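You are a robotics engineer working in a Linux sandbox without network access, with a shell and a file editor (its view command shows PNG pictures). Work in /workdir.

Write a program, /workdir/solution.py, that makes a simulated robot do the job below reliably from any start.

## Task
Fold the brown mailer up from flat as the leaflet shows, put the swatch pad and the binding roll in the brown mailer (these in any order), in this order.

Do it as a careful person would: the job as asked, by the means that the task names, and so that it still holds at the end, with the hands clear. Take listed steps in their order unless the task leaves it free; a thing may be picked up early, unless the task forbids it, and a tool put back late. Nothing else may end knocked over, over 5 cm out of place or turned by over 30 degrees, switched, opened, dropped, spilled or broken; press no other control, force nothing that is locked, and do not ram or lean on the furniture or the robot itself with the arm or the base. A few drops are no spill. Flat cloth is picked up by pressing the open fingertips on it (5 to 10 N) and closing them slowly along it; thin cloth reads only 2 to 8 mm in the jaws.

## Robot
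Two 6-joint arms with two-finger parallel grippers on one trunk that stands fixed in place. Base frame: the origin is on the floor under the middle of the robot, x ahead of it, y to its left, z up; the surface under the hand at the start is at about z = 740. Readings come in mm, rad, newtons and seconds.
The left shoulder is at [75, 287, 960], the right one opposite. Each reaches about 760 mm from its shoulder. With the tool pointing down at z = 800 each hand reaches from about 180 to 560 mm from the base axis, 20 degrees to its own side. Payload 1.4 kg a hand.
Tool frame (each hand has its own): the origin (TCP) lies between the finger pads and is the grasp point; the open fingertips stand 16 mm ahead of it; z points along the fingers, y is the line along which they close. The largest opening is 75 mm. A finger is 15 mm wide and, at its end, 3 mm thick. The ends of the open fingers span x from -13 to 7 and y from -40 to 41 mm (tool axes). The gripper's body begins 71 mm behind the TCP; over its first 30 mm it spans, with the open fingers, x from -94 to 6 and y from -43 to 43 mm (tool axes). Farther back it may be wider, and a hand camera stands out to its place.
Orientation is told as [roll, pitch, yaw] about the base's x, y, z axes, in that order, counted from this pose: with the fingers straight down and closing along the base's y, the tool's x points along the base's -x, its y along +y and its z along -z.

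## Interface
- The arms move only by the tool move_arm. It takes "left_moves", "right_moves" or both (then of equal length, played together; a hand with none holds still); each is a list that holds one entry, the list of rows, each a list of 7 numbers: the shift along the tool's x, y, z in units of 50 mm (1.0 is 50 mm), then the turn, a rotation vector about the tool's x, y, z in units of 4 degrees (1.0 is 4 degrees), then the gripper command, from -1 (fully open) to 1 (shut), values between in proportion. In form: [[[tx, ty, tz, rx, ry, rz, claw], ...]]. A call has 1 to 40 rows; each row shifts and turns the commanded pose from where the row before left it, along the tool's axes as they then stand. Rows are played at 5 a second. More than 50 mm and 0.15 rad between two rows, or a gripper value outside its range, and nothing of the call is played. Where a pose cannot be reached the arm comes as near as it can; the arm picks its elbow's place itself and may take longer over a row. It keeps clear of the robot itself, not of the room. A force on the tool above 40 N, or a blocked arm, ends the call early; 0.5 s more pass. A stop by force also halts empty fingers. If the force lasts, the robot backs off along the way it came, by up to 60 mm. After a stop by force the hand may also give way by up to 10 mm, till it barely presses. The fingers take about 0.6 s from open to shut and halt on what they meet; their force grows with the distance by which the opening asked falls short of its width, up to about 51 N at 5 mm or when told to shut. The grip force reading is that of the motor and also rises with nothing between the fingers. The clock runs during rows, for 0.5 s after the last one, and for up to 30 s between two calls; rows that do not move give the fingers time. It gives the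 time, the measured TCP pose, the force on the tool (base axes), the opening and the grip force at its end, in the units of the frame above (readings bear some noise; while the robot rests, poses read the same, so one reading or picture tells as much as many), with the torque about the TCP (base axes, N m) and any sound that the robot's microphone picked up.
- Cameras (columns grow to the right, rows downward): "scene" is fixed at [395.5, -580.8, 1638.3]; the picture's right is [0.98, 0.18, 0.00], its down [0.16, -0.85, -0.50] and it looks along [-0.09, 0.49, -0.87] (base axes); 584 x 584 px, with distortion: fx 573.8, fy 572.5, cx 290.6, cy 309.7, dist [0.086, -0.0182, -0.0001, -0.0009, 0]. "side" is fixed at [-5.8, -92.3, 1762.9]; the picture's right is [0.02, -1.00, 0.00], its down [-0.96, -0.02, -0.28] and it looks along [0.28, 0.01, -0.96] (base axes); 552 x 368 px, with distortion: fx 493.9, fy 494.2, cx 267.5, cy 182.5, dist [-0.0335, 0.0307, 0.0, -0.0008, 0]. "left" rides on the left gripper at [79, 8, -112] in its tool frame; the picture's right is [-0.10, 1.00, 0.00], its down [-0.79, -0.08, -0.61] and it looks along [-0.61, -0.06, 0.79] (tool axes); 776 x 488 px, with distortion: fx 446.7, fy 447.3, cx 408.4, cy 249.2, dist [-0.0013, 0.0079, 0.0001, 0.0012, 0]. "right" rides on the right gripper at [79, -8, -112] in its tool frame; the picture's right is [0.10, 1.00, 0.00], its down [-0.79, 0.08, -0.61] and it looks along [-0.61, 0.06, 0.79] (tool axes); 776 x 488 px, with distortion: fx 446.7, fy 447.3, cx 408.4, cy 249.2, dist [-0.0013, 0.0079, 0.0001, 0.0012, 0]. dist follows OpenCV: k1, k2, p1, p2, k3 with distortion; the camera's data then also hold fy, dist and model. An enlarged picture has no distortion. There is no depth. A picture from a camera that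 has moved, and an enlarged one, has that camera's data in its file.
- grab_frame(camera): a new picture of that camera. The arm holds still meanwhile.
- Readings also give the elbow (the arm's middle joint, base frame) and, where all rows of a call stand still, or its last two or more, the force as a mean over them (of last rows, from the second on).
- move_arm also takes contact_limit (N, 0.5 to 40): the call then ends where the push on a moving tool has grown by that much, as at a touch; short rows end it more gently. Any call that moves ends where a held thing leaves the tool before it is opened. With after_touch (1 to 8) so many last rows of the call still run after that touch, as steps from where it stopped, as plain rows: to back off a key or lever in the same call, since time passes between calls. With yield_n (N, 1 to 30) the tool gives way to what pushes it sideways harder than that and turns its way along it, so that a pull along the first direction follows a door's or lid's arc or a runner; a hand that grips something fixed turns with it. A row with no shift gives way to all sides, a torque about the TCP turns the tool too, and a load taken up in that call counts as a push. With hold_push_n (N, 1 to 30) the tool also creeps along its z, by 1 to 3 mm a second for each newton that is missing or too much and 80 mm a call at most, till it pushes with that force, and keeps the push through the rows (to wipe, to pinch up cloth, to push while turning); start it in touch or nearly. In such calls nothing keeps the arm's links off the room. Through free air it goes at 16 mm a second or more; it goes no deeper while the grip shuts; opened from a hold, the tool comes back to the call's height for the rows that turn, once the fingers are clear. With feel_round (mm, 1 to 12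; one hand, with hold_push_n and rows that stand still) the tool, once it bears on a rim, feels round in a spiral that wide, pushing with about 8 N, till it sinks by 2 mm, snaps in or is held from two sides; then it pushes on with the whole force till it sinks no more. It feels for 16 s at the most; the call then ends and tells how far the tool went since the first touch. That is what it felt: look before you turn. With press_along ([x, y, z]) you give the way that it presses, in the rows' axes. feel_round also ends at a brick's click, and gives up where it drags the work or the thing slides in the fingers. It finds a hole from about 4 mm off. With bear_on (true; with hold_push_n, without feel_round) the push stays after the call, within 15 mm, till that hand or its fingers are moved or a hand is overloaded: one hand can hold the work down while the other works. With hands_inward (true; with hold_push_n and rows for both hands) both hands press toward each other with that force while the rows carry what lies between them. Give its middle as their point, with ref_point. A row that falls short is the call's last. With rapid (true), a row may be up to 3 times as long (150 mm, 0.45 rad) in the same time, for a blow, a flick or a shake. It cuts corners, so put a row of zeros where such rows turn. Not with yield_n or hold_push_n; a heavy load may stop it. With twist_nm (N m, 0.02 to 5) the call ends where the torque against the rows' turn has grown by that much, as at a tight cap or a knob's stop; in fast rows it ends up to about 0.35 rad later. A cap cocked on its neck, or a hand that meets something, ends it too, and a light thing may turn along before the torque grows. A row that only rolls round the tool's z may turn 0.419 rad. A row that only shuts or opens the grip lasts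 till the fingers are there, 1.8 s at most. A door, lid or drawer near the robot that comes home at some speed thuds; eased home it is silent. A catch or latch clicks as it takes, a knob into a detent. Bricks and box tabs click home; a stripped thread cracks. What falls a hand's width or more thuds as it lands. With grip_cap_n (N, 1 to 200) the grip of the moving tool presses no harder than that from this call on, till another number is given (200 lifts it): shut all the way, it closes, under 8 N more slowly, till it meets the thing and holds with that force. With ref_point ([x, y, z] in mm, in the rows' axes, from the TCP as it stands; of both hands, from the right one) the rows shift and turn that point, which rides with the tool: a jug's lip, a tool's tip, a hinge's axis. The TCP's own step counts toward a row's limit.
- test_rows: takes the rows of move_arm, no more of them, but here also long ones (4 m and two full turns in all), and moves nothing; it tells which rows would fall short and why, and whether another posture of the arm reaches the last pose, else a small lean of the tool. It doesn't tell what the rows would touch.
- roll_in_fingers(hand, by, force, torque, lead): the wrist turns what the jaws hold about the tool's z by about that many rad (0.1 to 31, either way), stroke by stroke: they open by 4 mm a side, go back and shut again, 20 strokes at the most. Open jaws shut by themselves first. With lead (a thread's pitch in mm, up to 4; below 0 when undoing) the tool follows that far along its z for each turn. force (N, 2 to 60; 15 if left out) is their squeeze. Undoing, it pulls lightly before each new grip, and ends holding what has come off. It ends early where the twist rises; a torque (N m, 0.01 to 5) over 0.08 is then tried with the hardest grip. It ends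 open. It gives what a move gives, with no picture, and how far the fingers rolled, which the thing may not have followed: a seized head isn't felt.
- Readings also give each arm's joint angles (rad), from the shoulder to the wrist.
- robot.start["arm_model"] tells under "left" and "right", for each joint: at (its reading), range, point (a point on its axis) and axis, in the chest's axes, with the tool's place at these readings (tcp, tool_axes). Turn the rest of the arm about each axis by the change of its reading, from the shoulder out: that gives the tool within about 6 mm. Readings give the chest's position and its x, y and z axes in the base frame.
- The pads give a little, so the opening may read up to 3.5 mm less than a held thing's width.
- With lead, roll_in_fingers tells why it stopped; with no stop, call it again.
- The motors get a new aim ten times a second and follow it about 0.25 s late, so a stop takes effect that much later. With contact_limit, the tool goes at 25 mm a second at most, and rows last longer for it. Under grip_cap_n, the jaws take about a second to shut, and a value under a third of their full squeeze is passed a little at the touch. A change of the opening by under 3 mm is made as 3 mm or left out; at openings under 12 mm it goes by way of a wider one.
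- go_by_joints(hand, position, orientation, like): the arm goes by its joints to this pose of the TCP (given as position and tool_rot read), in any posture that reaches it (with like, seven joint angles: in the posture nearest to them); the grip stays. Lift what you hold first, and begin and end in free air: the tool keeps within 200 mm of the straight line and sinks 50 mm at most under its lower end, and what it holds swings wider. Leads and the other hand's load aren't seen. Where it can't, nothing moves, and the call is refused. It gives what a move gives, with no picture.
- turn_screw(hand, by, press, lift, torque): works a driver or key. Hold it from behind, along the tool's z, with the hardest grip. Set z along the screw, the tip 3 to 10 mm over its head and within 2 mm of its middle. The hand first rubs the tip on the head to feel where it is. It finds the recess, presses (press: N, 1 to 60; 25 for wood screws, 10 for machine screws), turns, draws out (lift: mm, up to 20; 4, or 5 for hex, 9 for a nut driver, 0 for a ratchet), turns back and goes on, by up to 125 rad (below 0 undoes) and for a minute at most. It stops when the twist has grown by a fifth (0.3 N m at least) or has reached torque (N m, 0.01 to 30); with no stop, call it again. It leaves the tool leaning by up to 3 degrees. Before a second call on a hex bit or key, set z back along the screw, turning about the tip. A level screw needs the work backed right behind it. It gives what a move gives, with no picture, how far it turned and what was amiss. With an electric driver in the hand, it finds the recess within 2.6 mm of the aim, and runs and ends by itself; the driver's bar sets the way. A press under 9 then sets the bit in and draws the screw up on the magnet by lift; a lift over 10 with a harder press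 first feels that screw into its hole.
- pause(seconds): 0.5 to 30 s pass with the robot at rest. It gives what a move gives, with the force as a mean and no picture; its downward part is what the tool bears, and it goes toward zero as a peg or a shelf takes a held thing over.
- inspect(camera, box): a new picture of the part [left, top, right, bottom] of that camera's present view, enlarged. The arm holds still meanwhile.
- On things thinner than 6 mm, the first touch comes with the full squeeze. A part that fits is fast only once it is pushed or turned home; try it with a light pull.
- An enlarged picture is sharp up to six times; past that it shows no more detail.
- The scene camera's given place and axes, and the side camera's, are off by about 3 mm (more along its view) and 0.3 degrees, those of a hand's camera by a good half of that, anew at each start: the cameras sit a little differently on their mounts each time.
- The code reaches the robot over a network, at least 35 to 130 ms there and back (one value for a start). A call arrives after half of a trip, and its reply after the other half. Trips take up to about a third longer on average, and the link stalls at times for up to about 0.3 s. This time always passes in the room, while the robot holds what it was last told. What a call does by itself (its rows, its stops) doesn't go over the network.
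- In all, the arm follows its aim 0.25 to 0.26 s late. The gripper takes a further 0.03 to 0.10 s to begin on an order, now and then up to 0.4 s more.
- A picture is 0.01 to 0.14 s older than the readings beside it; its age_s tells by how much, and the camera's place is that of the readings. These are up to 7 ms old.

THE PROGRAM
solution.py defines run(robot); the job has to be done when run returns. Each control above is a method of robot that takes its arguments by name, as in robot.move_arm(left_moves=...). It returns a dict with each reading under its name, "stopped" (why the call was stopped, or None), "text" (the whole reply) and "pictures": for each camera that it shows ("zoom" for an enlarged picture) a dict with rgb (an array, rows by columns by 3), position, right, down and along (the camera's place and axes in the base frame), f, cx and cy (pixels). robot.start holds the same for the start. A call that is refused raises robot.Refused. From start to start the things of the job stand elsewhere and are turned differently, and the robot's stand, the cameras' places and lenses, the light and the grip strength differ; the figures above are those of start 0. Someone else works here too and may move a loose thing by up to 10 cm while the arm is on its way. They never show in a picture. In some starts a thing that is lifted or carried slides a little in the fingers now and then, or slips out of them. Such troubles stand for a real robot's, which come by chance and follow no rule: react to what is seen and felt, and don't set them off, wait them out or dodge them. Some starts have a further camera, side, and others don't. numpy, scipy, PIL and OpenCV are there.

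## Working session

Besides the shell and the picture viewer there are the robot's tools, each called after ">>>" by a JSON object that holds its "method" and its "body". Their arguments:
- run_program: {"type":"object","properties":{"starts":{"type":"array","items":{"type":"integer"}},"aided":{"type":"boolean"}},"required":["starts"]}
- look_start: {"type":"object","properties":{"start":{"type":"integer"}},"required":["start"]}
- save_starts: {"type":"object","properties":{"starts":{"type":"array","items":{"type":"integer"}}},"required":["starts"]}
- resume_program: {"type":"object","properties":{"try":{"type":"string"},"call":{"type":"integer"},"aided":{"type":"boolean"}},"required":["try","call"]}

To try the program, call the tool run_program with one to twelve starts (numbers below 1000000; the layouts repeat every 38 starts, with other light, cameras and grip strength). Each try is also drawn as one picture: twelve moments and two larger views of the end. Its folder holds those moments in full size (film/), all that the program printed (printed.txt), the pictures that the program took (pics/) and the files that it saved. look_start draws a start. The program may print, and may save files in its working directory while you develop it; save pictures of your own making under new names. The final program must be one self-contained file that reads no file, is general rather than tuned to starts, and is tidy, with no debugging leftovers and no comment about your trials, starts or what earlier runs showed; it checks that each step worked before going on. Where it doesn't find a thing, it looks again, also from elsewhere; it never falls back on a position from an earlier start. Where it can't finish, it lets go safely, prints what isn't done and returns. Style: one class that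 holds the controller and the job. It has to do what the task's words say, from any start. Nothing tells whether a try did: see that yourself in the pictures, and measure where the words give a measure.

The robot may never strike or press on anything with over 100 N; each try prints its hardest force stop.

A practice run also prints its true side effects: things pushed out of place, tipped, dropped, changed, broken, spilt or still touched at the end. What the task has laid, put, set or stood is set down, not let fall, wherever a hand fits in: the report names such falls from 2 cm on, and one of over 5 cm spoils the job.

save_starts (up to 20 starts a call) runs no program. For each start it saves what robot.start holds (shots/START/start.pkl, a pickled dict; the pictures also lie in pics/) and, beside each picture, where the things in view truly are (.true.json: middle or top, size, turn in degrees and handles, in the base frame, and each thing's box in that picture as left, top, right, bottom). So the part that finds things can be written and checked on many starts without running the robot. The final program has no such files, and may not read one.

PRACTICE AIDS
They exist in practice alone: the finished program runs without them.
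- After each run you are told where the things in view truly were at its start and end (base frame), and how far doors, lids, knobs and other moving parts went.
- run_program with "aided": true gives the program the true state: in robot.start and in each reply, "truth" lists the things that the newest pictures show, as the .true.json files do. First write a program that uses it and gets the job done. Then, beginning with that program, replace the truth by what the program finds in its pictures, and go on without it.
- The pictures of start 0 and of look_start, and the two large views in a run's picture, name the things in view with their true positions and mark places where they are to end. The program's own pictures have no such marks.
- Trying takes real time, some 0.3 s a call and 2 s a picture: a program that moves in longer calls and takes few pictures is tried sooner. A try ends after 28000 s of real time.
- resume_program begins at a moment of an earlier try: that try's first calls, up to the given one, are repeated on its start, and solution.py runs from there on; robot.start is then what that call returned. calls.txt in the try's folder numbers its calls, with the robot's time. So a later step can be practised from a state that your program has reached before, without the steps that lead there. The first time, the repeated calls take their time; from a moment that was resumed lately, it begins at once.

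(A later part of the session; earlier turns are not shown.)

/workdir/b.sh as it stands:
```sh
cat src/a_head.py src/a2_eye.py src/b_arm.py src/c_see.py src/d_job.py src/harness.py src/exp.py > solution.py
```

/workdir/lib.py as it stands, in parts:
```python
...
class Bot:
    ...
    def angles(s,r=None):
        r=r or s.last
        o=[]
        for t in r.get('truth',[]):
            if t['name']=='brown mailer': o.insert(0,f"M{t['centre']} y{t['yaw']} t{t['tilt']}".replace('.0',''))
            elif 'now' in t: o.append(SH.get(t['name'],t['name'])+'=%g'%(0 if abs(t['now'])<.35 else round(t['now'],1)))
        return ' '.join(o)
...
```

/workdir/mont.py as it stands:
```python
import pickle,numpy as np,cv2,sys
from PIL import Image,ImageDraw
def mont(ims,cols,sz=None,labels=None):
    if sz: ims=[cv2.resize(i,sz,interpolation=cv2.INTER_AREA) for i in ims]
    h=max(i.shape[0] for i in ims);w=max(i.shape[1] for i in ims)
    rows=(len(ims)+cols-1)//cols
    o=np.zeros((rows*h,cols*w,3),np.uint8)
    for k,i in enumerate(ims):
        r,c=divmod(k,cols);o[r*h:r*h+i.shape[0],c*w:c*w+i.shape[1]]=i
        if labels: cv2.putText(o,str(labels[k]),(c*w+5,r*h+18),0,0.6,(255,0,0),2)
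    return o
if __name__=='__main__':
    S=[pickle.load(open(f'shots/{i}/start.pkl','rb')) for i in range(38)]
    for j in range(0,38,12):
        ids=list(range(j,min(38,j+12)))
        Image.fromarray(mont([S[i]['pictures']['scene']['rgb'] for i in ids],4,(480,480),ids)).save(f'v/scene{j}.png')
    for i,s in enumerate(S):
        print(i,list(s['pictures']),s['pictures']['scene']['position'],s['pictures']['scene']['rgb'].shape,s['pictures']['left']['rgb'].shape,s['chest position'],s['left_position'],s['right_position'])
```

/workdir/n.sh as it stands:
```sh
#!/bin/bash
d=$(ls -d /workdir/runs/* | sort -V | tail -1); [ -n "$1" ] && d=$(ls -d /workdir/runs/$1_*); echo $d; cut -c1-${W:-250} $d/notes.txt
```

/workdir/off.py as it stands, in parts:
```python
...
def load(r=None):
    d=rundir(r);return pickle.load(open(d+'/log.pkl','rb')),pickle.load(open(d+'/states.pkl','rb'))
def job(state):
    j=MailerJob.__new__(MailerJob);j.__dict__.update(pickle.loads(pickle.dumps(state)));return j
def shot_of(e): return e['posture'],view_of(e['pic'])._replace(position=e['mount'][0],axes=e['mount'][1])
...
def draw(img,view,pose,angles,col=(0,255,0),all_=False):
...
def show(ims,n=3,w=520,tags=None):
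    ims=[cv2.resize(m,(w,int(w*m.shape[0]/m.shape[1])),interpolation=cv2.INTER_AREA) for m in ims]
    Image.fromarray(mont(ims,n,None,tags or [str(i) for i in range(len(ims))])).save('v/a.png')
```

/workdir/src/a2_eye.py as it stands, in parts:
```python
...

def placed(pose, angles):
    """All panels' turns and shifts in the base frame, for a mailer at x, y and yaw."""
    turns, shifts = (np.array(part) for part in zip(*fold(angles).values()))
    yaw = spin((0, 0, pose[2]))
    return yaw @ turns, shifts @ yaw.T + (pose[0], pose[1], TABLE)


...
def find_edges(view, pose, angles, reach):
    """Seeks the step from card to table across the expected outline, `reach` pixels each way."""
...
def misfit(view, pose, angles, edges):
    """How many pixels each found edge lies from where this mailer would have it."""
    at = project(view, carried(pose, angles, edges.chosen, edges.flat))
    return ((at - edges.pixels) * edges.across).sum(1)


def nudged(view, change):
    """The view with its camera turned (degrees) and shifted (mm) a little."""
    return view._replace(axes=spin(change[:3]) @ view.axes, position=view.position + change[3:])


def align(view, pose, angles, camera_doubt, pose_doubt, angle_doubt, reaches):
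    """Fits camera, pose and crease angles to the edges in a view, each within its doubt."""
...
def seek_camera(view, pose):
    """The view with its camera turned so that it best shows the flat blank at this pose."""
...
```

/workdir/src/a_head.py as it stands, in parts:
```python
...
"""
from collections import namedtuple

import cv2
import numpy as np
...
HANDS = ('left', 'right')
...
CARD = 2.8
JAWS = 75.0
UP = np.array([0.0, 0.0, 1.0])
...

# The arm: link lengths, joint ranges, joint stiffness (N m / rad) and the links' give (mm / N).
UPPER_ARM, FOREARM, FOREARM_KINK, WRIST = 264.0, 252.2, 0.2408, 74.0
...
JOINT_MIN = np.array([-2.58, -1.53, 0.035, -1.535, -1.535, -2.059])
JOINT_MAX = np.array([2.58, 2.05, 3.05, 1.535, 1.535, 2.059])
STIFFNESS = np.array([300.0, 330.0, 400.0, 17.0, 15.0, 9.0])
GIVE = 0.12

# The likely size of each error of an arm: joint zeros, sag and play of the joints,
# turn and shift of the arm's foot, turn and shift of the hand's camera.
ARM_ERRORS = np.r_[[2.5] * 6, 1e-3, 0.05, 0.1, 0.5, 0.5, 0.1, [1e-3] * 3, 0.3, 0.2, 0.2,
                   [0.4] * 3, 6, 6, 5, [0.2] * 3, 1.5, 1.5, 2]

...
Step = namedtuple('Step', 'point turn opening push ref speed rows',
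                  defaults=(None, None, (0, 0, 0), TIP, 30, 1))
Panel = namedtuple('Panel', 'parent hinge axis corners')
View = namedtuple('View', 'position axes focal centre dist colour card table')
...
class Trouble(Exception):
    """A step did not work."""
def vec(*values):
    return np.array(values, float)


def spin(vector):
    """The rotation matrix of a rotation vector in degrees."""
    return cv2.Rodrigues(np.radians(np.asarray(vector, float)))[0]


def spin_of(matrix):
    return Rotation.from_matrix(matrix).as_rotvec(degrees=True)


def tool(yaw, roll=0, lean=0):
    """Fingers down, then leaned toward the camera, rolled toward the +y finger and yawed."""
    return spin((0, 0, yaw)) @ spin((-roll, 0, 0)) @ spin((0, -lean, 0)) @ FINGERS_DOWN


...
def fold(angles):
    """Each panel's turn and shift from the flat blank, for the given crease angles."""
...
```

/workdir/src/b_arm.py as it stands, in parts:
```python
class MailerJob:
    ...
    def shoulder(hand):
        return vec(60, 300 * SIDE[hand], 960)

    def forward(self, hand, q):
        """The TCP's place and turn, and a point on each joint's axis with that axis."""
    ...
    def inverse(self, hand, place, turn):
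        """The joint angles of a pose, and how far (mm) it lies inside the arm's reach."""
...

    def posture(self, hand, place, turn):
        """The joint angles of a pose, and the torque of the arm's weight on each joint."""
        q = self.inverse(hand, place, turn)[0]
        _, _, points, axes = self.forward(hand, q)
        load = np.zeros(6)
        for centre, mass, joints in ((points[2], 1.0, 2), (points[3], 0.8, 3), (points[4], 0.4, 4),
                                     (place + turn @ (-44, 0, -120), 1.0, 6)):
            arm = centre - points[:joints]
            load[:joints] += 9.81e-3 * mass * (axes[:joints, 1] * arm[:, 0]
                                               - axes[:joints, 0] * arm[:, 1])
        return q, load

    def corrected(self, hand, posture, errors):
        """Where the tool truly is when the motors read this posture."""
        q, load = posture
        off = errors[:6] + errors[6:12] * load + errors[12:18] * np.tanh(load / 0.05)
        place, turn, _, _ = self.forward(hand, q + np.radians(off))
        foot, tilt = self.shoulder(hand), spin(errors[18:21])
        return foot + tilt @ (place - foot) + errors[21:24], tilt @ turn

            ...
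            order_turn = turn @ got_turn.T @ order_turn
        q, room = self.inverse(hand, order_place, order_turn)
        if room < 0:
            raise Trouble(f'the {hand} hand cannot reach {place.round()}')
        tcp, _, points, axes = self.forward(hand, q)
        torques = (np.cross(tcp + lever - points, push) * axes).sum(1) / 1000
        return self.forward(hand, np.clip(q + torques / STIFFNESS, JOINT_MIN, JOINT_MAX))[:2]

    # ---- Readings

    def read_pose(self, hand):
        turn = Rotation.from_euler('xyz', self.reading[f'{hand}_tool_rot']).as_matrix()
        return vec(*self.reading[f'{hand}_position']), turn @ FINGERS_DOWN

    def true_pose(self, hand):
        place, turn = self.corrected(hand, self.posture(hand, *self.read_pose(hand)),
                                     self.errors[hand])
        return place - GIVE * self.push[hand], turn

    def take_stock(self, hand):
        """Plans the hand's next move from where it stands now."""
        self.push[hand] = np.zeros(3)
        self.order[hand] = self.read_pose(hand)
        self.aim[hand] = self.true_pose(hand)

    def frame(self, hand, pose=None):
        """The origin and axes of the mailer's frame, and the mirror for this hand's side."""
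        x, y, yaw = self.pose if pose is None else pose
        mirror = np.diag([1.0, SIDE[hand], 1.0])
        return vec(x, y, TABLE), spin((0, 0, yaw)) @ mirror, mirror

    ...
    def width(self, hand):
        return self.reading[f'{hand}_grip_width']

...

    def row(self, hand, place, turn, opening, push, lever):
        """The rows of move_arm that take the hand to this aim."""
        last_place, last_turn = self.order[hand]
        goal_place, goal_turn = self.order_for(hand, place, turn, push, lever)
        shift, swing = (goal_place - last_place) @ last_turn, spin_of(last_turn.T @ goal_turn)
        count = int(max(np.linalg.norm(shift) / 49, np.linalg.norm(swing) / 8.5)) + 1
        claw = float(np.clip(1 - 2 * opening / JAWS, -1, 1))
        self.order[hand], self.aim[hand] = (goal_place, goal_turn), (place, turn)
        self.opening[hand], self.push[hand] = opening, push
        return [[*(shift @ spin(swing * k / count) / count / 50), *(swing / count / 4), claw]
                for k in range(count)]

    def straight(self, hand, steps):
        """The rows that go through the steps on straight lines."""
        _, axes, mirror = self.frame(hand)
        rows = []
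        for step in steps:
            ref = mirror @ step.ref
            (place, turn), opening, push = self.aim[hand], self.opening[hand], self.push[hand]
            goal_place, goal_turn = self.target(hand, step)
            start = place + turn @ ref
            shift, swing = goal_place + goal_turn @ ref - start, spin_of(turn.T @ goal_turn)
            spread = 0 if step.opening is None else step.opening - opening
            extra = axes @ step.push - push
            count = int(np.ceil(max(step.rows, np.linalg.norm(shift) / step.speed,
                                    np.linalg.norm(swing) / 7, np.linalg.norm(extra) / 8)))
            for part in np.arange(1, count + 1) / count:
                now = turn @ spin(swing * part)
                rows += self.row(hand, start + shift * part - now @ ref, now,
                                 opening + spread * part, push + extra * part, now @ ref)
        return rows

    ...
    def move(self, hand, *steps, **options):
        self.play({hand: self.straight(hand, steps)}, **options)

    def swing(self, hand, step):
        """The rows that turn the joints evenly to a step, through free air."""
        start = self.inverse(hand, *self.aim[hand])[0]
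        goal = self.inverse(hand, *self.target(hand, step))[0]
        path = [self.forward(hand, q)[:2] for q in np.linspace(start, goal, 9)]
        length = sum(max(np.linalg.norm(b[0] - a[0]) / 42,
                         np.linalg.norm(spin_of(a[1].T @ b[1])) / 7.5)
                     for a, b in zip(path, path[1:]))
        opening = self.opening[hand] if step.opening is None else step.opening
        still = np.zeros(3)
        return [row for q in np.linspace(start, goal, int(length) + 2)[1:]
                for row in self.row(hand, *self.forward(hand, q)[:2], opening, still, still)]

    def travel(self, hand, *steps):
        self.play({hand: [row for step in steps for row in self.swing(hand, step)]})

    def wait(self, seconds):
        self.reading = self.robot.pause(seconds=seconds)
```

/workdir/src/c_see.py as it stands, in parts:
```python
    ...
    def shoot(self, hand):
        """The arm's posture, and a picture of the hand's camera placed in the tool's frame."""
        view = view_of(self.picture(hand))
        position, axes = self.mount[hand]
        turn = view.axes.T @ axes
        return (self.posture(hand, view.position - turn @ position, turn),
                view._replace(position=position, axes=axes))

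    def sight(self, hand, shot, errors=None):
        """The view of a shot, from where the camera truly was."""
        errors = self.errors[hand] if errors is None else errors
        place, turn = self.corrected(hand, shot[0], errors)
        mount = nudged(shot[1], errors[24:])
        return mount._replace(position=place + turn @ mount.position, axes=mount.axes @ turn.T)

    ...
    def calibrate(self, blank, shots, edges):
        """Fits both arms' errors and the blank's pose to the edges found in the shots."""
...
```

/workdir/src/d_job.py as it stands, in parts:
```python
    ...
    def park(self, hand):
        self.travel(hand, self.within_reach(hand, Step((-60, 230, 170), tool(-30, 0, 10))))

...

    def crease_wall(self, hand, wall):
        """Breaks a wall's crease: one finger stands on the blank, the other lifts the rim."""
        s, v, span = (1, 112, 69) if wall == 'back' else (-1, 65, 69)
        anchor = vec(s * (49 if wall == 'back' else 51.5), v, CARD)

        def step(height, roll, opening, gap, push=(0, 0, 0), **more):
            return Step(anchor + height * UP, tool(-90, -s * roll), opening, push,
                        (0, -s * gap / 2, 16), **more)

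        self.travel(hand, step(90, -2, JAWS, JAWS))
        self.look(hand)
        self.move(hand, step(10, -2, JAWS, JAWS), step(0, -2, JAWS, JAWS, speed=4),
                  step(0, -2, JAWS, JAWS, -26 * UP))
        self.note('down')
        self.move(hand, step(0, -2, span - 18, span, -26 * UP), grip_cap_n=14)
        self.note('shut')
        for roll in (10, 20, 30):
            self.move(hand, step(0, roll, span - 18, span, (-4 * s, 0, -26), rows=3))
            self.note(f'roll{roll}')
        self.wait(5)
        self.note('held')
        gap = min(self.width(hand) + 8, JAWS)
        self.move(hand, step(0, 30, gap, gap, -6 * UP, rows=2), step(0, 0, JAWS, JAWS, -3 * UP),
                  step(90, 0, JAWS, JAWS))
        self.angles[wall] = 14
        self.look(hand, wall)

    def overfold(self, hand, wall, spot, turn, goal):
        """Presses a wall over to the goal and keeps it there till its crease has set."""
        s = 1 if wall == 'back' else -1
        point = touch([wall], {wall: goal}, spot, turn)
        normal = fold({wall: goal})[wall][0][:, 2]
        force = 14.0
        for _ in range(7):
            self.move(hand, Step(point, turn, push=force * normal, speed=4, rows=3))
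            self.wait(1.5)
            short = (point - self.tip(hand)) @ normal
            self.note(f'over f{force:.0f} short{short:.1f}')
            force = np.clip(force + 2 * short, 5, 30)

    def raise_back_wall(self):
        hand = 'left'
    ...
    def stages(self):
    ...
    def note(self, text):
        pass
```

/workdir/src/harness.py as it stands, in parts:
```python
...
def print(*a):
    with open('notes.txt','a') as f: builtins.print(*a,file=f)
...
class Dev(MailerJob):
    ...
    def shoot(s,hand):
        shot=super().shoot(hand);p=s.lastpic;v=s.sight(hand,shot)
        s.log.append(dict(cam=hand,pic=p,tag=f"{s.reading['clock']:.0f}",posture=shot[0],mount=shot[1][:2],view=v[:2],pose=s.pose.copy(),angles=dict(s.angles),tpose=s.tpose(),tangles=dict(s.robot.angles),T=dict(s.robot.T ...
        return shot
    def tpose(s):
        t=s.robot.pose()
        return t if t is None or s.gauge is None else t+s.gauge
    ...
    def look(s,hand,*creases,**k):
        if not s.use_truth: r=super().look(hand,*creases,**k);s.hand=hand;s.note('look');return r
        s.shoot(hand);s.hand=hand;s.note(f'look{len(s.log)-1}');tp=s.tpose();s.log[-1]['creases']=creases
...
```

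```bash
cd /workdir; cat > t33.py <<'E'
from off import *
L,S=load(65);j=job(S[1]);ims=[]
for i,e in enumerate(L):
    if 'push' not in e: continue
    h=e['cam'];sh=shot_of(e);v=j.sight(h,sh);pose=e['tpose'];an={k:a for k,a in e['tangles'].items()}
    f=align(v,pose,an,(1.5,6),(0,0),{},(30,20,12,6,3))
    m=nudged(sh[1],j.errors[h][24:]);R=f.view.axes.T@m.axes;p=f.view.position-R@m.position
    p0,R0=j.corrected(h,sh[0],j.errors[h]);o,ax,_=j.frame(h,pose);g=e['reading'][h+'_grip_width']
    T=lambda p,R:np.array([(p+R@(0,s*g/2,16)-o)@ax for s in(-1,1)]).ravel()
    print(e['tag'],len(f.edges.chosen),'cam',T(p,R),'read',T(p0,R0),'rot',spin_of(R@R0.T)@ax,'B',an['back'],'rim z %.1f'%(55.5*np.sin(np.radians(an['back']))+12*np.sin(np.radians(an['left back ear']))))
    ims.append(draw(e['pic']['rgb'].copy(),f.view,pose,an))
show([ims[1],ims[4]],2,776)
E
python3 t33.py
```

```text
down 45 cam [ 48.  113.1   5.1 122.9 112.8   2.8] read [ 47.8 113.4   1.1 122.7 113.5  -2.3] rot [ 0.3 -0.8 -0.3] B 0.0 rim z 0.0
shut 46 cam [ 48.  113.1   5.8 118.3 113.3   4.3] read [ 46.6 113.5   0.6 116.9 113.6  -2.3] rot [ 0.2 -1.2  0.1] B 0.5 rim z 0.5
roll1 38 cam [ 47.9 113.1   5.3 118.2 113.1   7. ] read [ 45.6 113.5   0.7 115.9 113.4   0.8] rot [ 0.3 -1.3  0. ] B 4.0 rim z 4.0
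roll4 32 cam [ 48.  113.    4.5 117.8 112.7   9.9] read [ 44.4 113.1   0.6 114.3 113.    4. ] rot [-0.1 -1.6 -0.2] B 7.7 rim z 7.6
roll8 25 cam [ 47.5 113.3   6.3 116.6 112.7  15.2] read [ 42.5 112.9  -0.7 111.8 112.9   7.1] rot [-0.9 -0.9 -0.6] B 12.4 rim z 12.7
down 48 cam [ 48.1 113.3   5.3 122.6 113.1   3.1] read [ 49.8 112.5   4.3 124.3 112.6   1.7] rot [ 0.3 -0.3 -0.2] B 0.0 rim z 0.3
slack 46 cam [ 48.8 113.3   5.6 118.4 113.4   4.1] read [ 49.7 112.    4.6 119.4 112.2   2.5] rot [ 0.2 -0.5 -0. ] B 0.8 rim z 1.0
shut 45 cam [ 48.7 113.2   5.8 118.4 113.6   4.3] read [ 47.5 113.6   0.8 117.2 113.8  -2.2] rot [ 0.2 -1.2  0.1] B 0.4 rim z 0.7
roll1 33 cam [ 48.7 113.2   5.  118.1 113.1   6.7] read [ 45.9 112.9   0.9 115.3 113.    1.1] rot [ 0.3 -1.3 -0.1] B 4.0 rim z 4.2
roll4 32 cam [ 48.8 113.    4.3 117.7 112.9  10.1] read [ 44.8 112.7   0.5 113.9 112.8   4.2] rot [-0.2 -1.7 -0.2] B 8.0 rim z 8.1
roll8 27 cam [ 48.3 113.3   6.3 116.6 112.9  15.2] read [ 43.  113.1  -0.7 111.5 113.4   7. ] rot [-0.9 -0.9 -0.7] B 12.4 rim z 12.7
```

View /workdir/v/a.png

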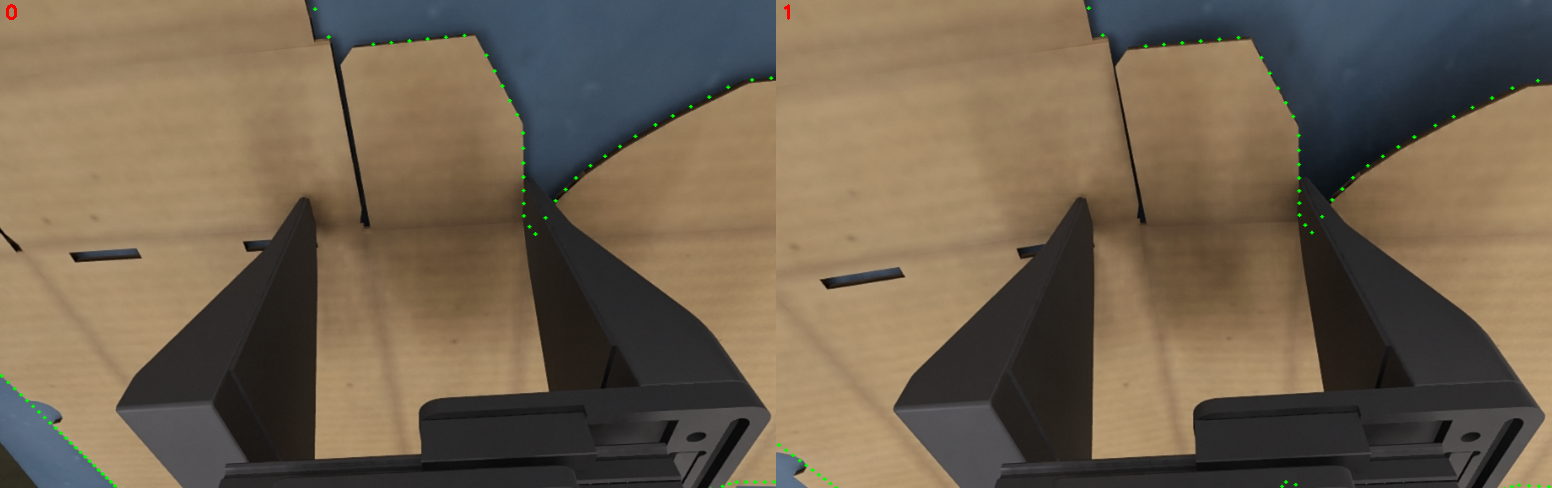

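```bash
cd /workdir; cat > src/exp.py <<'E'
LAST=1
def setup(j):
    j.use_truth=True;st=j.stages()
    def trial(hand,wall,cap,N,tilt,lat,rows,v=112,a=49,lean=0,top=10):
        s, span = (1, 69) if wall == 'back' else (-1, 69)
        anchor = vec(s * a, v, CARD)
        def step(height, roll, opening, gap, push=(0, 0, 0), **more):
            return Step(anchor + height * UP, tool(-90, -s * roll,lean), opening, push,(0, -s * gap / 2, 16), **more)
        j.move(hand, step(10, tilt, JAWS, JAWS,rows=3), step(0, tilt, JAWS, JAWS, speed=4),step(0, tilt, JAWS, JAWS, -N * UP),grip_cap_n=cap)
        j.move(hand, step(0, tilt, span - 18, span, -N * UP));w=j.width(hand);f=j.reading[hand+'_finger_force']
        j.move(hand, step(0, top, span - 18, span, (-lat * s, 0, -N), rows=rows));j.shoot(hand);an=j.robot.angles
        print(hand[0],wall,f'cap{cap} N{N} tilt{tilt} lat{lat} rows{rows} v{v} lean{lean}: g{w:.0f}/{f:.0f} -> g{j.width(hand):.0f}/{j.reading[hand+"_finger_force"]:.0f}',an[wall],an[f'{hand} {wall} ear'],j.tpose()-j.pose)
        gap = min(j.width(hand) + 8, JAWS)
        j.move(hand, step(0, 0, gap, gap, -6 * UP, rows=2), step(0, 0, JAWS, JAWS, -3 * UP),step(20, 0, JAWS, JAWS));j.shoot(hand);j.pose=j.tpose()
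    def exp():
        for h,o in(('left','right'),('right','left')):
            j.park(o);j.travel(h,Step((85,112,60),tool(-90),75))
            for a in((14,26,-2,4,3),(14,26,-2,4,10),(14,26,-3.5,4,3),(10,26,-3,4,3),(7,26,-3,4,3),(10,26,-3,0,3),(10,26,-3,8,3),(10,18,-3,4,3),(18,26,-3.5,4,3)): trial(h,'back',*a)
            trial(h,'back',10,26,-3,4,3,v=109);trial(h,'back',14,26,-3,4,3,lean=-4);trial(h,'back',14,26,-3,4,3,lean=4)
    st[1]=exp;j.stages=lambda:st
E
sh b.sh; python3 smoke.py 62 1
```

```text
nt(hand[0],wall,f'cap{cap} N{N} tilt{tilt} lat{lat} rows{rows} v{v} lean{lean}: g{w:.0f}/{f:.0f} -> g{j.width(hand):.0f}/{j.reading[hand+"_finger_force"]:.0f}',an[wall],an[f'{hand} {wall} ear'],j.tpose()-j.pose)
                                                                                                                                                                                                         ~~~~~~~~~^~~~~~~
TypeError: unsupported operand type(s) for -: 'NoneType' and 'float'


resume 062_start25 [['31', '29.4'], ['32', '29.6'], ['33', '29.8']]
```

>>> {"method": "resume_program", "body": {"try": "062_start25", "call": 31, "aided": true}}

```text
start 25: the program ran to its end; ended at 133 s after 76 calls; force stops 0; side effects: none; picture: runs/066_start25/film.png
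truly, at the start (base frame, mm): brown mailer middle [410.0, 125.0, 741.0], turned -78.0 degrees; swatch pad middle [557.0, -105.0, 752.0], turned 164.0 degrees; brown mailer inside top [414.0, 126.0, 743.0], turned -78.0 degrees; binding roll middle [386.0, -208.0, 756.0], turned 56.0 degrees; brown mailer left outer wall middle [382.0, 254.0, 741.0], turned to 0.0 degrees (shut 90.0, open 0.0); brown mailer left wall top middle [375.0, 286.0, 741.0], turned to 0.0 degrees (shut 90.0, open 0.0); brown mailer left front ear middle [293.0, 231.0, 741.0], turned to 0.0 degrees (shut 90.0, open 0.0); brown mailer left back ear middle [472.0, 270.0, 741.0], turned to 0.0 degrees (shut 90.0, open 0.0); brown mailer left inner wall middle [368.0, 317.0, 741.0], turned to 0.0 degrees (shut 90.0, open 0.0); brown mailer front wall middle [320.0, 105.0, 741.0], turned to 0.0 degrees (shut 90.0, open 0.0); brown mailer right inner wall middle [452.0, -67.0, 741.0], turned to 0.0 degrees (shut 90.0, open 0.0); brown mailer back wall middle [501.0, 145.0, 741.0], turned to 0.0 degrees (shut 90.0, open 0.0); brown mailer right front ear middle [348.0, -20.0, 741.0], turned to -0.0 degrees (shut 90.0, open 0.0); brown mailer right wall top middle [445.0, -36.0, 741.0], turned to 0.0 degrees (shut 90.0, open 0.0); brown mailer right outer wall middle [439.0, -5.0, 741.0], turned to 0.0 degrees (shut 90.0, open 0.0); brown mailer left lid wing middle [568.0, 276.0, 741.0], turned to 0.0 degrees (shut 90.0, open 0.0)
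truly, at the end (base frame, mm): brown mailer middle [417.0, 131.0, 742.0], turned -81.0 degrees; swatch pad middle [557.0, -105.0, 752.0], turned 164.0 degrees; brown mailer inside top [421.0, 132.0, 743.0], turned -81.0 degrees; binding roll middle [386.0, -208.0, 756.0], turned 56.0 degrees; brown mailer left inner wall middle [387.0, 325.0, 742.0], turned to 0.1 degrees (shut 90.0, open 0.0); brown mailer right inner wall middle [448.0, -63.0, 742.0], turned to -0.0 degrees (shut 90.0, open 0.0); brown mailer left wall top middle [392.0, 294.0, 742.0], turned to 0.3 degrees (shut 90.0, open 0.0); brown mailer right wall top middle [443.0, -32.0, 742.0], turned to 0.0 degrees (shut 90.0, open 0.0); brown mailer left front ear middle [307.0, 244.0, 742.0], turned to 0.5 degrees (shut 90.0, open 0.0); brown mailer left outer wall middle [397.0, 262.0, 742.0], turned to -0.0 degrees (shut 90.0, open 0.0); brown mailer right front ear middle [347.0, -10.0, 742.0], turned to 0.0 degrees (shut 90.0, open 0.0); brown mailer right outer wall middle [438.0, 0.0, 742.0], turned to 0.0 degrees (shut 90.0, open 0.0); brown mailer left back ear middle [488.0, 272.0, 742.0], turned to 0.5 degrees (shut 90.0, open 0.0); brown mailer right back ear middle [528.0, 19.0, 742.0], turned to 0.1 degrees (shut 90.0, open 0.0); brown mailer front wall middle [326.0, 117.0, 742.0], turned to 0.1 degrees (shut 90.0, open 0.0); brown mailer left lid wing middle [583.0, 272.0, 742.0], turned to 0.3 degrees (shut 90.0, open 0.0)
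truly, parts that move: brown mailer left outer wall turns from 90 (shut) to 0 (open) degrees: 0 at the start, 0 to 0.4 on the way, -0 at the end; brown mailer left wall top turns from 90 (shut) to 0 (open) degrees: 0 at the start, 0 to 0.3 on the way, 0.3 at the end; brown mailer left front ear turns from 90 (shut) to 0 (open) degrees: 0 at the start, 0 to 0.6 on the way, 0.5 at the end; brown mailer left back ear turns from 90 (shut) to 0 (open) degrees: 0 at the start, 0 to 6.5 on the way, 0.5 at the end; brown mailer left inner wall turns from 90 (shut) to 0 (open) degrees: 0 at the start, 0 to 0.1 on the way, 0.1 at the end; brown mailer front wall turns from 90 (shut) to 0 (open) degrees: 0 at the start, 0 to 0.1 on the way, 0.1 at the end; brown mailer right inner wall turns from 90 (shut) to 0 (open) degrees: 0 at the start, 0 to 0 on the way, -0 at the end; brown mailer back wall turns from 90 (shut) to 0 (open) degrees: 0 at the start, 0 to 15 on the way, 0.4 at the end
```

```bash
cd /workdir; W=200 ./n.sh
```

```text
/workdir/runs/066_start25
resumed /workdir/runs/065_start25/states.pkl 1
== stage 1 at 30.5
l back cap14 N26 tilt-2 lat4 rows3 v112 lean0: g70/13 -> g53/0 0.1 1.2 [0.5 0.  0.1]
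l back cap14 N26 tilt-2 lat4 rows10 v112 lean0: g69/14 -> g51/0 0.1 0.7 [ 0.1 -0.   0. ]
l back cap14 N26 tilt-3.5 lat4 rows3 v112 lean0: g66/12 -> g52/0 0.1 1.0 [ 1.9  0.8 -0.2]
l back cap10 N26 tilt-3 lat4 rows3 v112 lean0: g69/20 -> g53/0 0.1 0.8 [ 2.1  0.9 -0.4]
l back cap7 N26 tilt-3 lat4 rows3 v112 lean0: g69/17 -> g52/0 0.1 1.2 [ 0.9  0.6 -0.2]
l back cap10 N26 tilt-3 lat0 rows3 v112 lean0: g69/13 -> g53/0 0.2 0.8 [ 1.1  0.1 -0. ]
l back cap10 N26 tilt-3 lat8 rows3 v112 lean0: g69/13 -> g66/0 0.7 0.6 [ 1.3  0.5 -0.3]
l back cap10 N18 tilt-3 lat4 rows3 v112 lean0: g66/2 -> g52/0 0.1 0.5 [ 1.7  0.4 -0.2]
l back cap18 N26 tilt-3.5 lat4 rows3 v112 lean0: g65/14 -> g64/15 15.0 6.5 [ 1.8  0.9 -0.4]
l back cap10 N26 tilt-3 lat4 rows3 v109 lean0: g69/9 -> g52/0 0.4 0.5 [ 1.2  0.4 -0.2]
l back cap14 N26 tilt-3 lat4 rows3 v112 lean-4: g67/7 -> g66/10 15.0 6.2 [ 1.4  0.8 -0.4]
l back cap14 N26 tilt-3 lat4 rows3 v112 lean4: g68/14 -> g53/0 0.4 0.5 [ 2.3  0.8 -0.3]
 step in steps for row in self.swing(hand, step)]})
                                                       ~~~~~~~~~~^^^^^^^^^^^^
  File "solution.py", line 540, in swing
    for row in self.row(hand, *self.forward(hand, q)[:2], opening, still, still)]
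               ~~~~~~~~^^^^^^^^^^^^^^^^^^^^^^^^^^^^^^^^^^^^^^^^^^^^^^^^^^^^^^^^^
  File "solution.py", line 481, in row
    goal_place, goal_turn = self.order_for(hand, place, turn, push, lever)
                            ~~~~~~~~~~~~~~^^^^^^^^^^^^^^^^^^^^^^^^^^^^^^^^
  File "solution.py", line 429, in order_for
    raise Trouble(f'the {hand} hand cannot reach {place.round()}')
<run_path>.Trouble: the right hand cannot reach [469.  -2. 809.]
```

```bash
cd /workdir; python3 - <<'E'
s=open('src/exp.py').read()
a=s.index("    def exp():");b=s.index("    st[1]=exp")
s=s[:a]+'''    def exp():
        h='left';j.park('right');j.travel(h,Step((85,112,60),tool(-90),75))
        for lean in(-4,-8,-14):
            for cap,tilt in((14,-2),(14,-3),(20,-2),(20,-3),(28,-2.5)): trial(h,'back',cap,26,tilt,4,3,lean=lean,v=113)
        j.travel(h,Step((-89,65,60),tool(-90),75))
        for lean in(0,-6,6):
            for cap,tilt in((10,-2),(14,-2),(20,-2)): trial(h,'front',cap,26,tilt,4,3,lean=lean,v=65,a=50)
'''+s[b:]
s=s.replace("j.tpose()-j.pose)","(j.pose if j.tpose() is None else j.tpose())-j.pose)").replace("j.pose=j.tpose()","j.pose=j.pose if j.tpose() is None else j.tpose()")
open('src/exp.py','w').write(s)
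E
sh b.sh; python3 smoke.py 62 1
```

```text
ok 165 s, 2107 chars
resume 062_start25 [['31', '29.4'], ['32', '29.6'], ['33', '29.8']]
```

>>> {"method": "resume_program", "body": {"try": "062_start25", "call": 31, "aided": true}}

```text
start 25: the program ran to its end; ended at 158 s after 101 calls; force stops 0; side effects: none; picture: runs/067_start25/film.png
truly, at the start (base frame, mm): brown mailer middle [410.0, 125.0, 741.0], turned -78.0 degrees; swatch pad middle [557.0, -105.0, 752.0], turned 164.0 degrees; brown mailer inside top [414.0, 126.0, 743.0], turned -78.0 degrees; binding roll middle [386.0, -208.0, 756.0], turned 56.0 degrees; brown mailer left outer wall middle [382.0, 254.0, 741.0], turned to 0.0 degrees (shut 90.0, open 0.0); brown mailer left wall top middle [375.0, 286.0, 741.0], turned to 0.0 degrees (shut 90.0, open 0.0); brown mailer left front ear middle [293.0, 231.0, 741.0], turned to 0.0 degrees (shut 90.0, open 0.0); brown mailer left back ear middle [472.0, 270.0, 741.0], turned to 0.0 degrees (shut 90.0, open 0.0); brown mailer left inner wall middle [368.0, 317.0, 741.0], turned to 0.0 degrees (shut 90.0, open 0.0); brown mailer front wall middle [320.0, 105.0, 741.0], turned to 0.0 degrees (shut 90.0, open 0.0); brown mailer right inner wall middle [452.0, -67.0, 741.0], turned to 0.0 degrees (shut 90.0, open 0.0); brown mailer back wall middle [501.0, 145.0, 741.0], turned to 0.0 degrees (shut 90.0, open 0.0); brown mailer right front ear middle [348.0, -20.0, 741.0], turned to -0.0 degrees (shut 90.0, open 0.0); brown mailer right wall top middle [445.0, -36.0, 741.0], turned to 0.0 degrees (shut 90.0, open 0.0); brown mailer right outer wall middle [439.0, -5.0, 741.0], turned to 0.0 degrees (shut 90.0, open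 0.0); brown mailer left lid wing middle [568.0, 276.0, 741.0], turned to 0.0 degrees (shut 90.0, open 0.0)
truly, at the end (base frame, mm): brown mailer middle [245.0, 17.0, 742.0], turned -63.0 degrees; swatch pad middle [557.0, -105.0, 752.0], turned 164.0 degrees; brown mailer inside top [249.0, 19.0, 743.0], turned -63.0 degrees; binding roll middle [386.0, -208.0, 756.0], turned 56.0 degrees; brown mailer left outer wall middle [185.0, 136.0, 742.0], turned to 0.1 degrees (shut 90.0, open 0.0); brown mailer left back ear middle [269.0, 173.0, 742.0], turned to 0.0 degrees (shut 90.0, open 0.0); brown mailer left wall top middle [171.0, 165.0, 742.0], turned to -0.2 degrees (shut 90.0, open 0.0); brown mailer left inner wall middle [157.0, 193.0, 741.0], turned to -0.2 degrees (shut 90.0, open 0.0); brown mailer back wall middle [328.0, 59.0, 742.0], turned to -0.0 degrees (shut 90.0, open 0.0); brown mailer left front ear middle [105.0, 91.0, 741.0], turned to -0.8 degrees (shut 90.0, open 0.0); brown mailer left lid wing middle [360.0, 203.0, 742.0], turned to 1.3 degrees (shut 90.0, open 0.0); brown mailer front wall middle [162.0, -24.0, 742.0], turned to 0.2 degrees (shut 90.0, open 0.0); brown mailer lid middle [410.0, 100.0, 742.0], turned to 0.0 degrees (shut 90.0, open 0.0); brown mailer right back ear middle [385.0, -56.0, 742.0], turned to 1.2 degrees (shut 90.0, open 0.0); brown mailer right inner wall middle [334.0, -158.0, 743.0], turned to 0.8 degrees (shut 90.0, open 0.0); brown mailer right wall top middle [319.0, -130.0, 742.0], turned to 0.8 degrees (shut 90.0, open 0.0)
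truly, parts that move: brown mailer left outer wall turns from 90 (shut) to 0 (open) degrees: 0 at the start, -3.1 to 3.2 on the way, 0.1 at the end; brown mailer left wall top turns from 90 (shut) to 0 (open) degrees: 0 at the start, -0.2 to 0.2 on the way, -0.2 at the end; brown mailer left front ear turns from 90 (shut) to 0 (open) degrees: 0 at the start, -0.8 to 0.8 on the way, -0.8 at the end; brown mailer left back ear turns from 90 (shut) to 0 (open) degrees: 0 at the start, -2.1 to 7 on the way, 0 at the end; brown mailer left inner wall turns from 90 (shut) to 0 (open) degrees: 0 at the start, -0.2 to 0 on the way, -0.2 at the end; brown mailer front wall turns from 90 (shut) to 0 (open) degrees: 0 at the start, 0 to 0.2 on the way, 0.2 at the end; brown mailer right inner wall turns from 90 (shut) to 0 (open) degrees: 0 at the start, 0 to 0.8 on the way, 0.8 at the end; brown mailer back wall turns from 90 (shut) to 0 (open) degrees: 0 at the start, -7.9 to 16.4 on the way, -0 at the end
```

```bash
cd /workdir; W=200 ./n.sh
```

```text
/workdir/runs/067_start25
resumed /workdir/runs/066_start25/states.pkl 1
== stage 1 at 30.5
l back cap14 N26 tilt-2 lat4 rows3 v113 lean-4: g71/13 -> g70/9 14.1 7.0 [ 0.7  0.2 -0. ]
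l back cap14 N26 tilt-3 lat4 rows3 v113 lean-4: g69/12 -> g54/0 0.5 0.7 [ 1.4  0.5 -0.3]
l back cap20 N26 tilt-2 lat4 rows3 v113 lean-4: g71/16 -> g70/18 15.4 4.4 [ 1.   0.6 -0.1]
l back cap20 N26 tilt-3 lat4 rows3 v113 lean-4: g69/17 -> g67/15 16.3 3.0 [ 1.5  1.1 -0.5]
l back cap28 N26 tilt-2.5 lat4 rows3 v113 lean-4: g68/21 -> g53/0 0.3 0.9 [-0.6 -0.3 -0.2]
l back cap14 N26 tilt-2 lat4 rows3 v113 lean-8: g70/14 -> g70/10 15.2 5.5 [ 0.4  0.3 -0. ]
l back cap14 N26 tilt-3 lat4 rows3 v113 lean-8: g66/15 -> g65/14 14.9 2.7 [-0.1 -0.2  0. ]
l back cap20 N26 tilt-2 lat4 rows3 v113 lean-8: g69/18 -> g68/18 15.8 3.0 [ 1.   0.  -0.1]
l back cap20 N26 tilt-3 lat4 rows3 v113 lean-8: g64/17 -> g64/19 15.3 1.1 [ 0.  -0.2 -0. ]
l back cap28 N26 tilt-2.5 lat4 rows3 v113 lean-8: g60/23 -> g52/4 12.8 2.1 [-1.   0.  -0.3]
l back cap14 N26 tilt-2 lat4 rows3 v113 lean-14: g75/15 -> g53/0 1.5 1.1 [-8.6 -5.2  2.6]
l back cap14 N26 tilt-3 lat4 rows3 v113 lean-14: g75/16 -> g53/0 1.4 0.5 [-6.5 -5.4  3.3]
l back cap20 N26 tilt-2 lat4 rows3 v113 lean-14: g69/17 -> g67/16 16.0 1.5 [ 0.8  1.2 -0.3]
l back cap20 N26 tilt-3 lat4 rows3 v113 lean-14: g52/0 -> g51/50 12.9 -0.9 [ 0.1 -0.3  0.1]
l back cap28 N26 tilt-2.5 lat4 rows3 v113 lean-14: g52/4 -> g51/1 12.0 -0.8 [-0.3  1.2 -0.8]
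l front cap10 N26 tilt-2 lat4 rows3 v65 lean0: g60/1 -> g52/0 0.2 -0.8 [-110.6 -101.3    3.6]
, tilt, JAWS, JAWS, -N * UP),grip_cap_n=cap)
    ~~~~~~^^^^^^^^^^^^^^^^^^^^^^^^^^^^^^^^^^^^^^^^^^^^^^^^^^^^^^^^^^^^^^^^^^^^^^^^^^^^^^^^^^^^^^^^^^^^^^^^^^^^^^^^^^^^^^^^^^^^^^^^^^^^^^^
  File "solution.py", line 527, in move
    self.play({hand: self.straight(hand, steps)}, **options)
    ~~~~~~~~~^^^^^^^^^^^^^^^^^^^^^^^^^^^^^^^^^^^^^^^^^^^^^^^
  File "solution.py", line 944, in play
    s.hand=list(rows)[0];super().play(rows,**k)
                         ~~~~~~~~~~~~^^^^^^^^^^
  File "solution.py", line 524, in play
    raise Trouble(f"a move ended early ({self.reading['stopped'] or short[0]})")
<run_path>.Trouble: a move ended early (left hand out of reach, approached as far as the arm can)
```

```bash
cd /workdir; python3 - <<'E'
p='src/a_head.py';s=open(p).read()
s=s.replace("# The arm: link lengths, joint ranges, joint stiffness (N m / rad) and the links' give (mm / N).","# The arm: link lengths, joint ranges, the motors' stiffness (N m / rad) and the joints' sag\n# beyond the motors (degrees / N m).")
s=s.replace("GIVE = 0.12\n","SAG = np.array([0.07, 0.075, 0.04, 0.55, 0.7, 0.7])\n")
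s=s.replace("np.r_[[2.5] * 6, 1e-3, 0.05, 0.1, 0.5, 0.5, 0.1, [1e-3] * 3, 0.3, 0.2, 0.2,\n                   [0.4] * 3,","np.r_[[2.5] * 6, 1e-3, 0.02, 0.04, 0.3, 0.3, 0.2, [1e-3] * 3, 0.3, 0.2, 0.2,\n                   1, 1, 0.4,")
open(p,'w').write(s)
p='src/b_arm.py';s=open(p).read()
a=s.index("    def posture(");b=s.index("    # ---- Readings")
s=s[:a]+'''    def posture(self, hand, place, turn, push=NO_PUSH):
        """A pose's joint angles, and the joints' torques from the arm's weight and from a push."""
        q = self.inverse(hand, place, turn)[0]
        _, _, points, axes = self.forward(hand, q)

        def torques(at, force):
            return (np.cross(at - points, force) * axes).sum(1) / 1000

        weight = sum(torques(centre, -9.81 * mass * UP) * (np.arange(6) < joints)
                     for centre, mass, joints in ((points[2], 1.0, 2), (points[3], 0.8, 3),
                                                  (points[4], 0.4, 4),
                                                  (place + turn @ (-44, 0, -120), 1.0, 6)))
        return q, weight, torques(place + turn @ push.ref, push.force)

    def corrected(self, hand, posture, errors):
        """Where the tool truly is when the motors read this posture."""
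        q, weight, effort = posture
        load = weight - effort
        off = errors[:6] + (SAG + errors[6:12]) * load + errors[12:18] * np.tanh(load / 0.05)
        place, turn, _, _ = self.forward(hand, q + np.radians(off))
        foot, tilt = self.shoulder(hand), spin(errors[18:21])
        return foot + tilt @ (place - foot) + errors[21:24], tilt @ turn

    def order_for(self, hand, place, turn, push):
        """The pose to order so that the soft arm truly gets there and pushes with that force."""
        order_place, order_turn = place, turn
        for _ in range(3):
            posture = self.posture(hand, order_place, order_turn, push)
            got_place, got_turn = self.corrected(hand, posture, self.errors[hand])
            order_place = order_place + place - got_place
            order_turn = turn @ got_turn.T @ order_turn
        q, room = self.inverse(hand, order_place, order_turn)
        if room < 0:
            raise Trouble(f'the {hand} hand cannot reach {place.round()}')
        return self.forward(hand, np.clip(q + posture[2] / STIFFNESS, JOINT_MIN, JOINT_MAX))[:2]

'''+s[b:]
s=s.replace('''        place, turn = self.corrected(hand, self.posture(hand, *self.read_pose(hand)),
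                                     self.errors[hand])
        return place - GIVE * self.push[hand], turn
''','''        return self.corrected(hand, self.posture(hand, *self.read_pose(hand), self.push[hand]),
                              self.errors[hand])
''')
s=s.replace("self.push[hand] = np.zeros(3)","self.push[hand] = NO_PUSH")
s=s.replace("def row(self, hand, place, turn, opening, push, lever):","def row(self, hand, place, turn, opening, push=NO_PUSH):").replace("self.order_for(hand, place, turn, push, lever)","self.order_for(hand, place, turn, push)")
s=s.replace("(place, turn), opening, push = self.aim[hand], self.opening[hand], self.push[hand]","(place, turn), opening, push = self.aim[hand], self.opening[hand], self.push[hand].force")
s=s.replace("opening + spread * part, push + extra * part, now @ ref)","opening + spread * part, Push(push + extra * part, ref))")
s=s.replace("        still = np.zeros(3)\n","").replace("opening, still, still)]","opening)]")
open(p,'w').write(s)
p='src/a_head.py';s=open(p).read()
s=s.replace("Panel = namedtuple(","Push = namedtuple('Push', 'force ref')\nNO_PUSH = Push(np.zeros(3), np.zeros(3))\nPanel = namedtuple(")
open(p,'w').write(s)
p='src/c_see.py';s=open(p).read()
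s=s.replace("view.position - turn @ position, turn),","view.position - turn @ position, turn, self.push[hand]),")
open(p,'w').write(s)
E
cat > t34.py <<'E'
from off import *
L,S=load(62);j=job(S[1]);j.errors={h:np.zeros(30) for h in HANDS};j.push={h:NO_PUSH for h in HANDS};j.true_pose=lambda h:None
def sh(e,push=NO_PUSH):
    pl,tn=j.forward(e['cam'],e['posture'][0])[:2];return j.posture(e['cam'],pl,tn,push),shot_of(e)[1]
shots=[(e['cam'],sh(e)) for e in L[:22]];blank=vec(402,120,12)
t=time.time();fits=[align(seek_camera(j.sight(h,s),blank),blank,{},(3,15),(0,0),{},(20,12,6,3)) for h,s in shots];print(time.time()-t,[len(f.edges.chosen) for f in fits])
t=time.time();blank=j.calibrate(blank,shots,[f.edges for f in fits]);print(time.time()-t,blank)
t=time.time();ed=[find_edges(j.sight(h,s),blank,{},5) for h,s in shots];blank=j.calibrate(blank,shots,ed);print(time.time()-t,blank,np.median(abs(np.concatenate([misfit(j.sight(h,s),blank,{},e) for (h,s),e in zip(shots,ed)]))))
for h in HANDS: print(h,j.errors[h]/ARM_ERRORS)
d=blank-S[1]['pose'];L,_=load(65)
for e in L:
    if 'push' not in e: continue
    h=e['cam'];s=sh(e,Push(e['push'],vec(0,-35,16)));v=j.sight(h,s);pose=e['tpose']+d;an=e['tangles']
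    f=align(v,pose,an,(1.5,6),(0,0),{},(30,20,12,6,3))
    m=nudged(s[1],j.errors[h][24:]);R=f.view.axes.T@m.axes;p=f.view.position-R@m.position
    p0,R0=j.corrected(h,s[0],j.errors[h]);o,ax,_=j.frame(h,pose);g=e['reading'][h+'_grip_width']
    T=lambda p,R:np.array([(p+R@(0,s*g/2,16)-o)@ax for s in(-1,1)]).ravel()
    print(e['tag'],'cam',T(p,R),'read',T(p0,R0),'rot',spin_of(R@R0.T)@ax)
E
python3 t34.py
```

```text
6.5789570808410645 [153, 144, 118, 80, 139, 128, 117, 118, 140, 64, 156, 133, 179, 118, 127, 92, 128, 143, 104, 59, 120, 90]
31.311848878860474 [394.9 119.1  11.3]
10.80392599105835 [394.6 119.1  11.3] 0.4000928606569739
left [-0.4 -0.2  0.5  0.7  0.2 -0.3  0.   0.1 -0.8 -0.1  1.3 -0.   0.   0.  -0.   0.3  0.8 -0.7 -0.2 -1.4 -0.1 -0.2 -0.1 -0.4 -1.   0.1 -0.2 -0.7 -1.2  0.6]
right [-0.3 -0.   0.6  2.1  0.1  1.5 -0.  -0.  -1.6  0.2 -0.1 -0.   0.  -0.   0.   0.2  1.4 -0.6  0.3 -2.2 -0.1  0.2  0.1 -1.9 -1.3 -0.7 -0.6 -2.1 -0.4  2. ]
down cam [ 48.  113.1   5.6 122.9 113.1   3.4] read [ 48.  115.7   6.7 123.  115.7   3.7] rot [-0.2 -0.6 -0.1]
shut cam [ 48.  113.2   6.  118.3 113.4   4.5] read [ 47.  115.8   6.2 117.2 115.8   3.5] rot [-0.3 -1.   0.2]
roll1 cam [ 47.9 113.1   5.8 118.1 113.3   7.6] read [ 47.1 115.5   6.  117.4 115.5   6.7] rot [-0.3 -0.8  0.1]
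roll4 cam [ 47.7 113.2   5.9 117.5 113.2  11. ] read [ 47.5 115.2   5.8 117.3 115.2  10.4] rot [-0.1 -0.5  0. ]
roll8 cam [ 47.4 113.4   6.8 116.4 113.3  16. ] read [ 48.1 114.7   4.6 117.2 114.8  14.2] rot [-0.7  0.4 -0.3]
down cam [ 48.1 113.3   5.5 122.6 113.2   3.4] read [ 49.7 113.3   5.6 124.2 113.4   3. ] rot [ 0.1 -0.3 -0.2]
slack cam [ 48.8 113.3   5.7 118.4 113.4   4.2] read [ 49.7 112.8   5.8 119.4 113.    3.7] rot [ 0.  -0.4 -0. ]
shut cam [ 48.7 113.2   6.1 118.3 113.6   4.6] read [ 47.8 115.9   6.4 117.5 116.1   3.7] rot [-0.3 -1.   0.2]
roll1 cam [ 48.6 113.3   6.  118.  113.6   7.8] read [ 47.5 115.    6.3 116.9 115.2   7.1] rot [-0.2 -0.8  0.1]
roll4 cam [ 48.4 113.2   6.  117.4 113.5  11.5] read [ 48.  114.8   5.7 117.  115.   10.6] rot [-0.1 -0.5  0.1]
roll8 cam [ 48.  113.5   7.4 116.3 113.4  16.2] read [ 48.7 115.    4.6 116.9 115.3  14.2] rot [-0.9  0.7 -0.5]
```

```bash
cd /workdir; python3 - <<'E'
p='src/a_head.py';s=open(p).read()
s=s.replace("SAG = np.array([0.07, 0.075, 0.04, 0.55, 0.7, 0.7])","SAG = np.array([0.07, 0.075, 0.02, 0.55, 0.5, 0.7])").replace("1e-3, 0.02, 0.04, 0.3, 0.3, 0.2,","1e-3, 0.02, 0.03, 0.2, 0.15, 0.2,")
s=s.replace("from collections import namedtuple\n","from collections import namedtuple\nfrom functools import lru_cache\n")
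open(p,'w').write(s)
p='src/a2_eye.py';s=open(p).read()
s=s.replace('''def placed(pose, angles):
    """All panels' turns and shifts in the base frame, for a mailer at x, y and yaw."""
    turns, shifts = (np.array(part) for part in zip(*fold(angles).values()))
''','''@lru_cache(64)
def stacked(angle_items):
    return [np.array(part) for part in zip(*fold(dict(angle_items)).values())]


def placed(pose, angles):
    """All panels' turns and shifts in the base frame, for a mailer at x, y and yaw."""
    turns, shifts = stacked(tuple(angles.items()))
''')
open(p,'w').write(s)
p='src/d_job.py';s=open(p).read()
a=s.index("    def crease_wall");b=s.index("    def overfold")
s=s[:a]+'''    def crease_wall(self, hand, wall):
        """Breaks a wall's crease: one finger stands on the blank, the other lifts the rim."""
        s, u, v, lean, cap = (1, 49, 113, -7, 18) if wall == 'back' else (-1, 50.5, 65, 0, 15)

        def step(height, roll, opening, gap, push=(0, 0, 0), **more):
            return Step((s * u, v, CARD + 2 + height), tool(-90, -s * roll, lean), opening, push,
                        (0, -s * gap / 2, 16), **more)

        self.travel(hand, step(80, -2, JAWS, JAWS))
        self.look(hand)
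        self.move(hand, step(8, -2, JAWS, JAWS), step(0, -2, JAWS, JAWS, speed=4),
                  step(0, -2, JAWS, JAWS, -26 * UP))
        self.note('down')
        self.move(hand, step(0, -2, 51, 69, -26 * UP), grip_cap_n=cap)
        self.note('shut')
        for roll in (10, 20, 28):
            self.move(hand, step(0, roll, 51, 69, (-4 * s, 0, -26), rows=3))
            self.note(f'roll{roll}')
        self.wait(2)
        self.note('held')
        gap = min(self.width(hand) + 8, JAWS)
        self.move(hand, step(0, 28, gap, gap, -6 * UP, rows=2), step(0, 0, JAWS, JAWS, -3 * UP),
                  step(80, 0, JAWS, JAWS))
        self.angles[wall] = 14
        self.look(hand, wall)

'''+s[b:]
s=s.replace("force = np.clip(force + 2 * short, 5, 30)","force = np.clip(force + 2 * short, 5, 30)\n            if short < -8:\n                raise Trouble('no wall')")
open(p,'w').write(s)
open('src/exp.py','w').write("LAST=3\ndef setup(j): j.use_truth=True\n")
E
python3 t34.py | head -9 | cut -c1-180; sh b.sh
```

```text
3.220959424972534 [153, 144, 118, 80, 139, 127, 117, 118, 140, 65, 156, 133, 179, 119, 127, 92, 128, 143, 102, 60, 119, 90]
11.187444686889648 [394.9 119.5  11.3]
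6.324247360229492 [394.6 119.1  11.3] 0.4004551291292062
left [-0.4 -0.2  0.5  0.7  0.2 -0.3 -0.   0.1 -0.6 -0.2  2.7 -0.  -0.   0.  -0.   0.3  0.8 -0.6 -0.2 -1.3 -0.1 -0.2 -0.1 -0.5 -0.9  0.2 -0.2 -0.7 -1.2  0.6]
right [-0.3 -0.1  0.6  2.1  0.1  1.5  0.   0.  -1.4  0.3  0.3 -0.   0.  -0.  -0.   0.2  1.4 -0.5  0.3 -2.2 -0.1  0.2  0.1 -2.  -1.3 -0.7 -0.6 -2.1 -0.4  2. ]
down cam [ 48.  113.1   5.5 122.9 113.    3.2] read [ 47.9 115.4   6.4 122.8 115.5   3.3] rot [-0.2 -0.7 -0.1]
shut cam [ 48.  113.1   5.9 118.3 113.4   4.4] read [ 46.8 115.5   5.9 117.1 115.5   3.2] rot [-0.3 -1.   0.2]
roll1 cam [ 47.9 113.1   5.7 118.1 113.3   7.5] read [ 47.  115.2   5.7 117.2 115.2   6.4] rot [-0.2 -0.9  0.1]
roll4 cam [ 47.7 113.1   5.6 117.5 113.2  10.8] read [ 47.2 114.8   5.5 117.1 114.8   9.9] rot [-0.1 -0.6  0. ]
```

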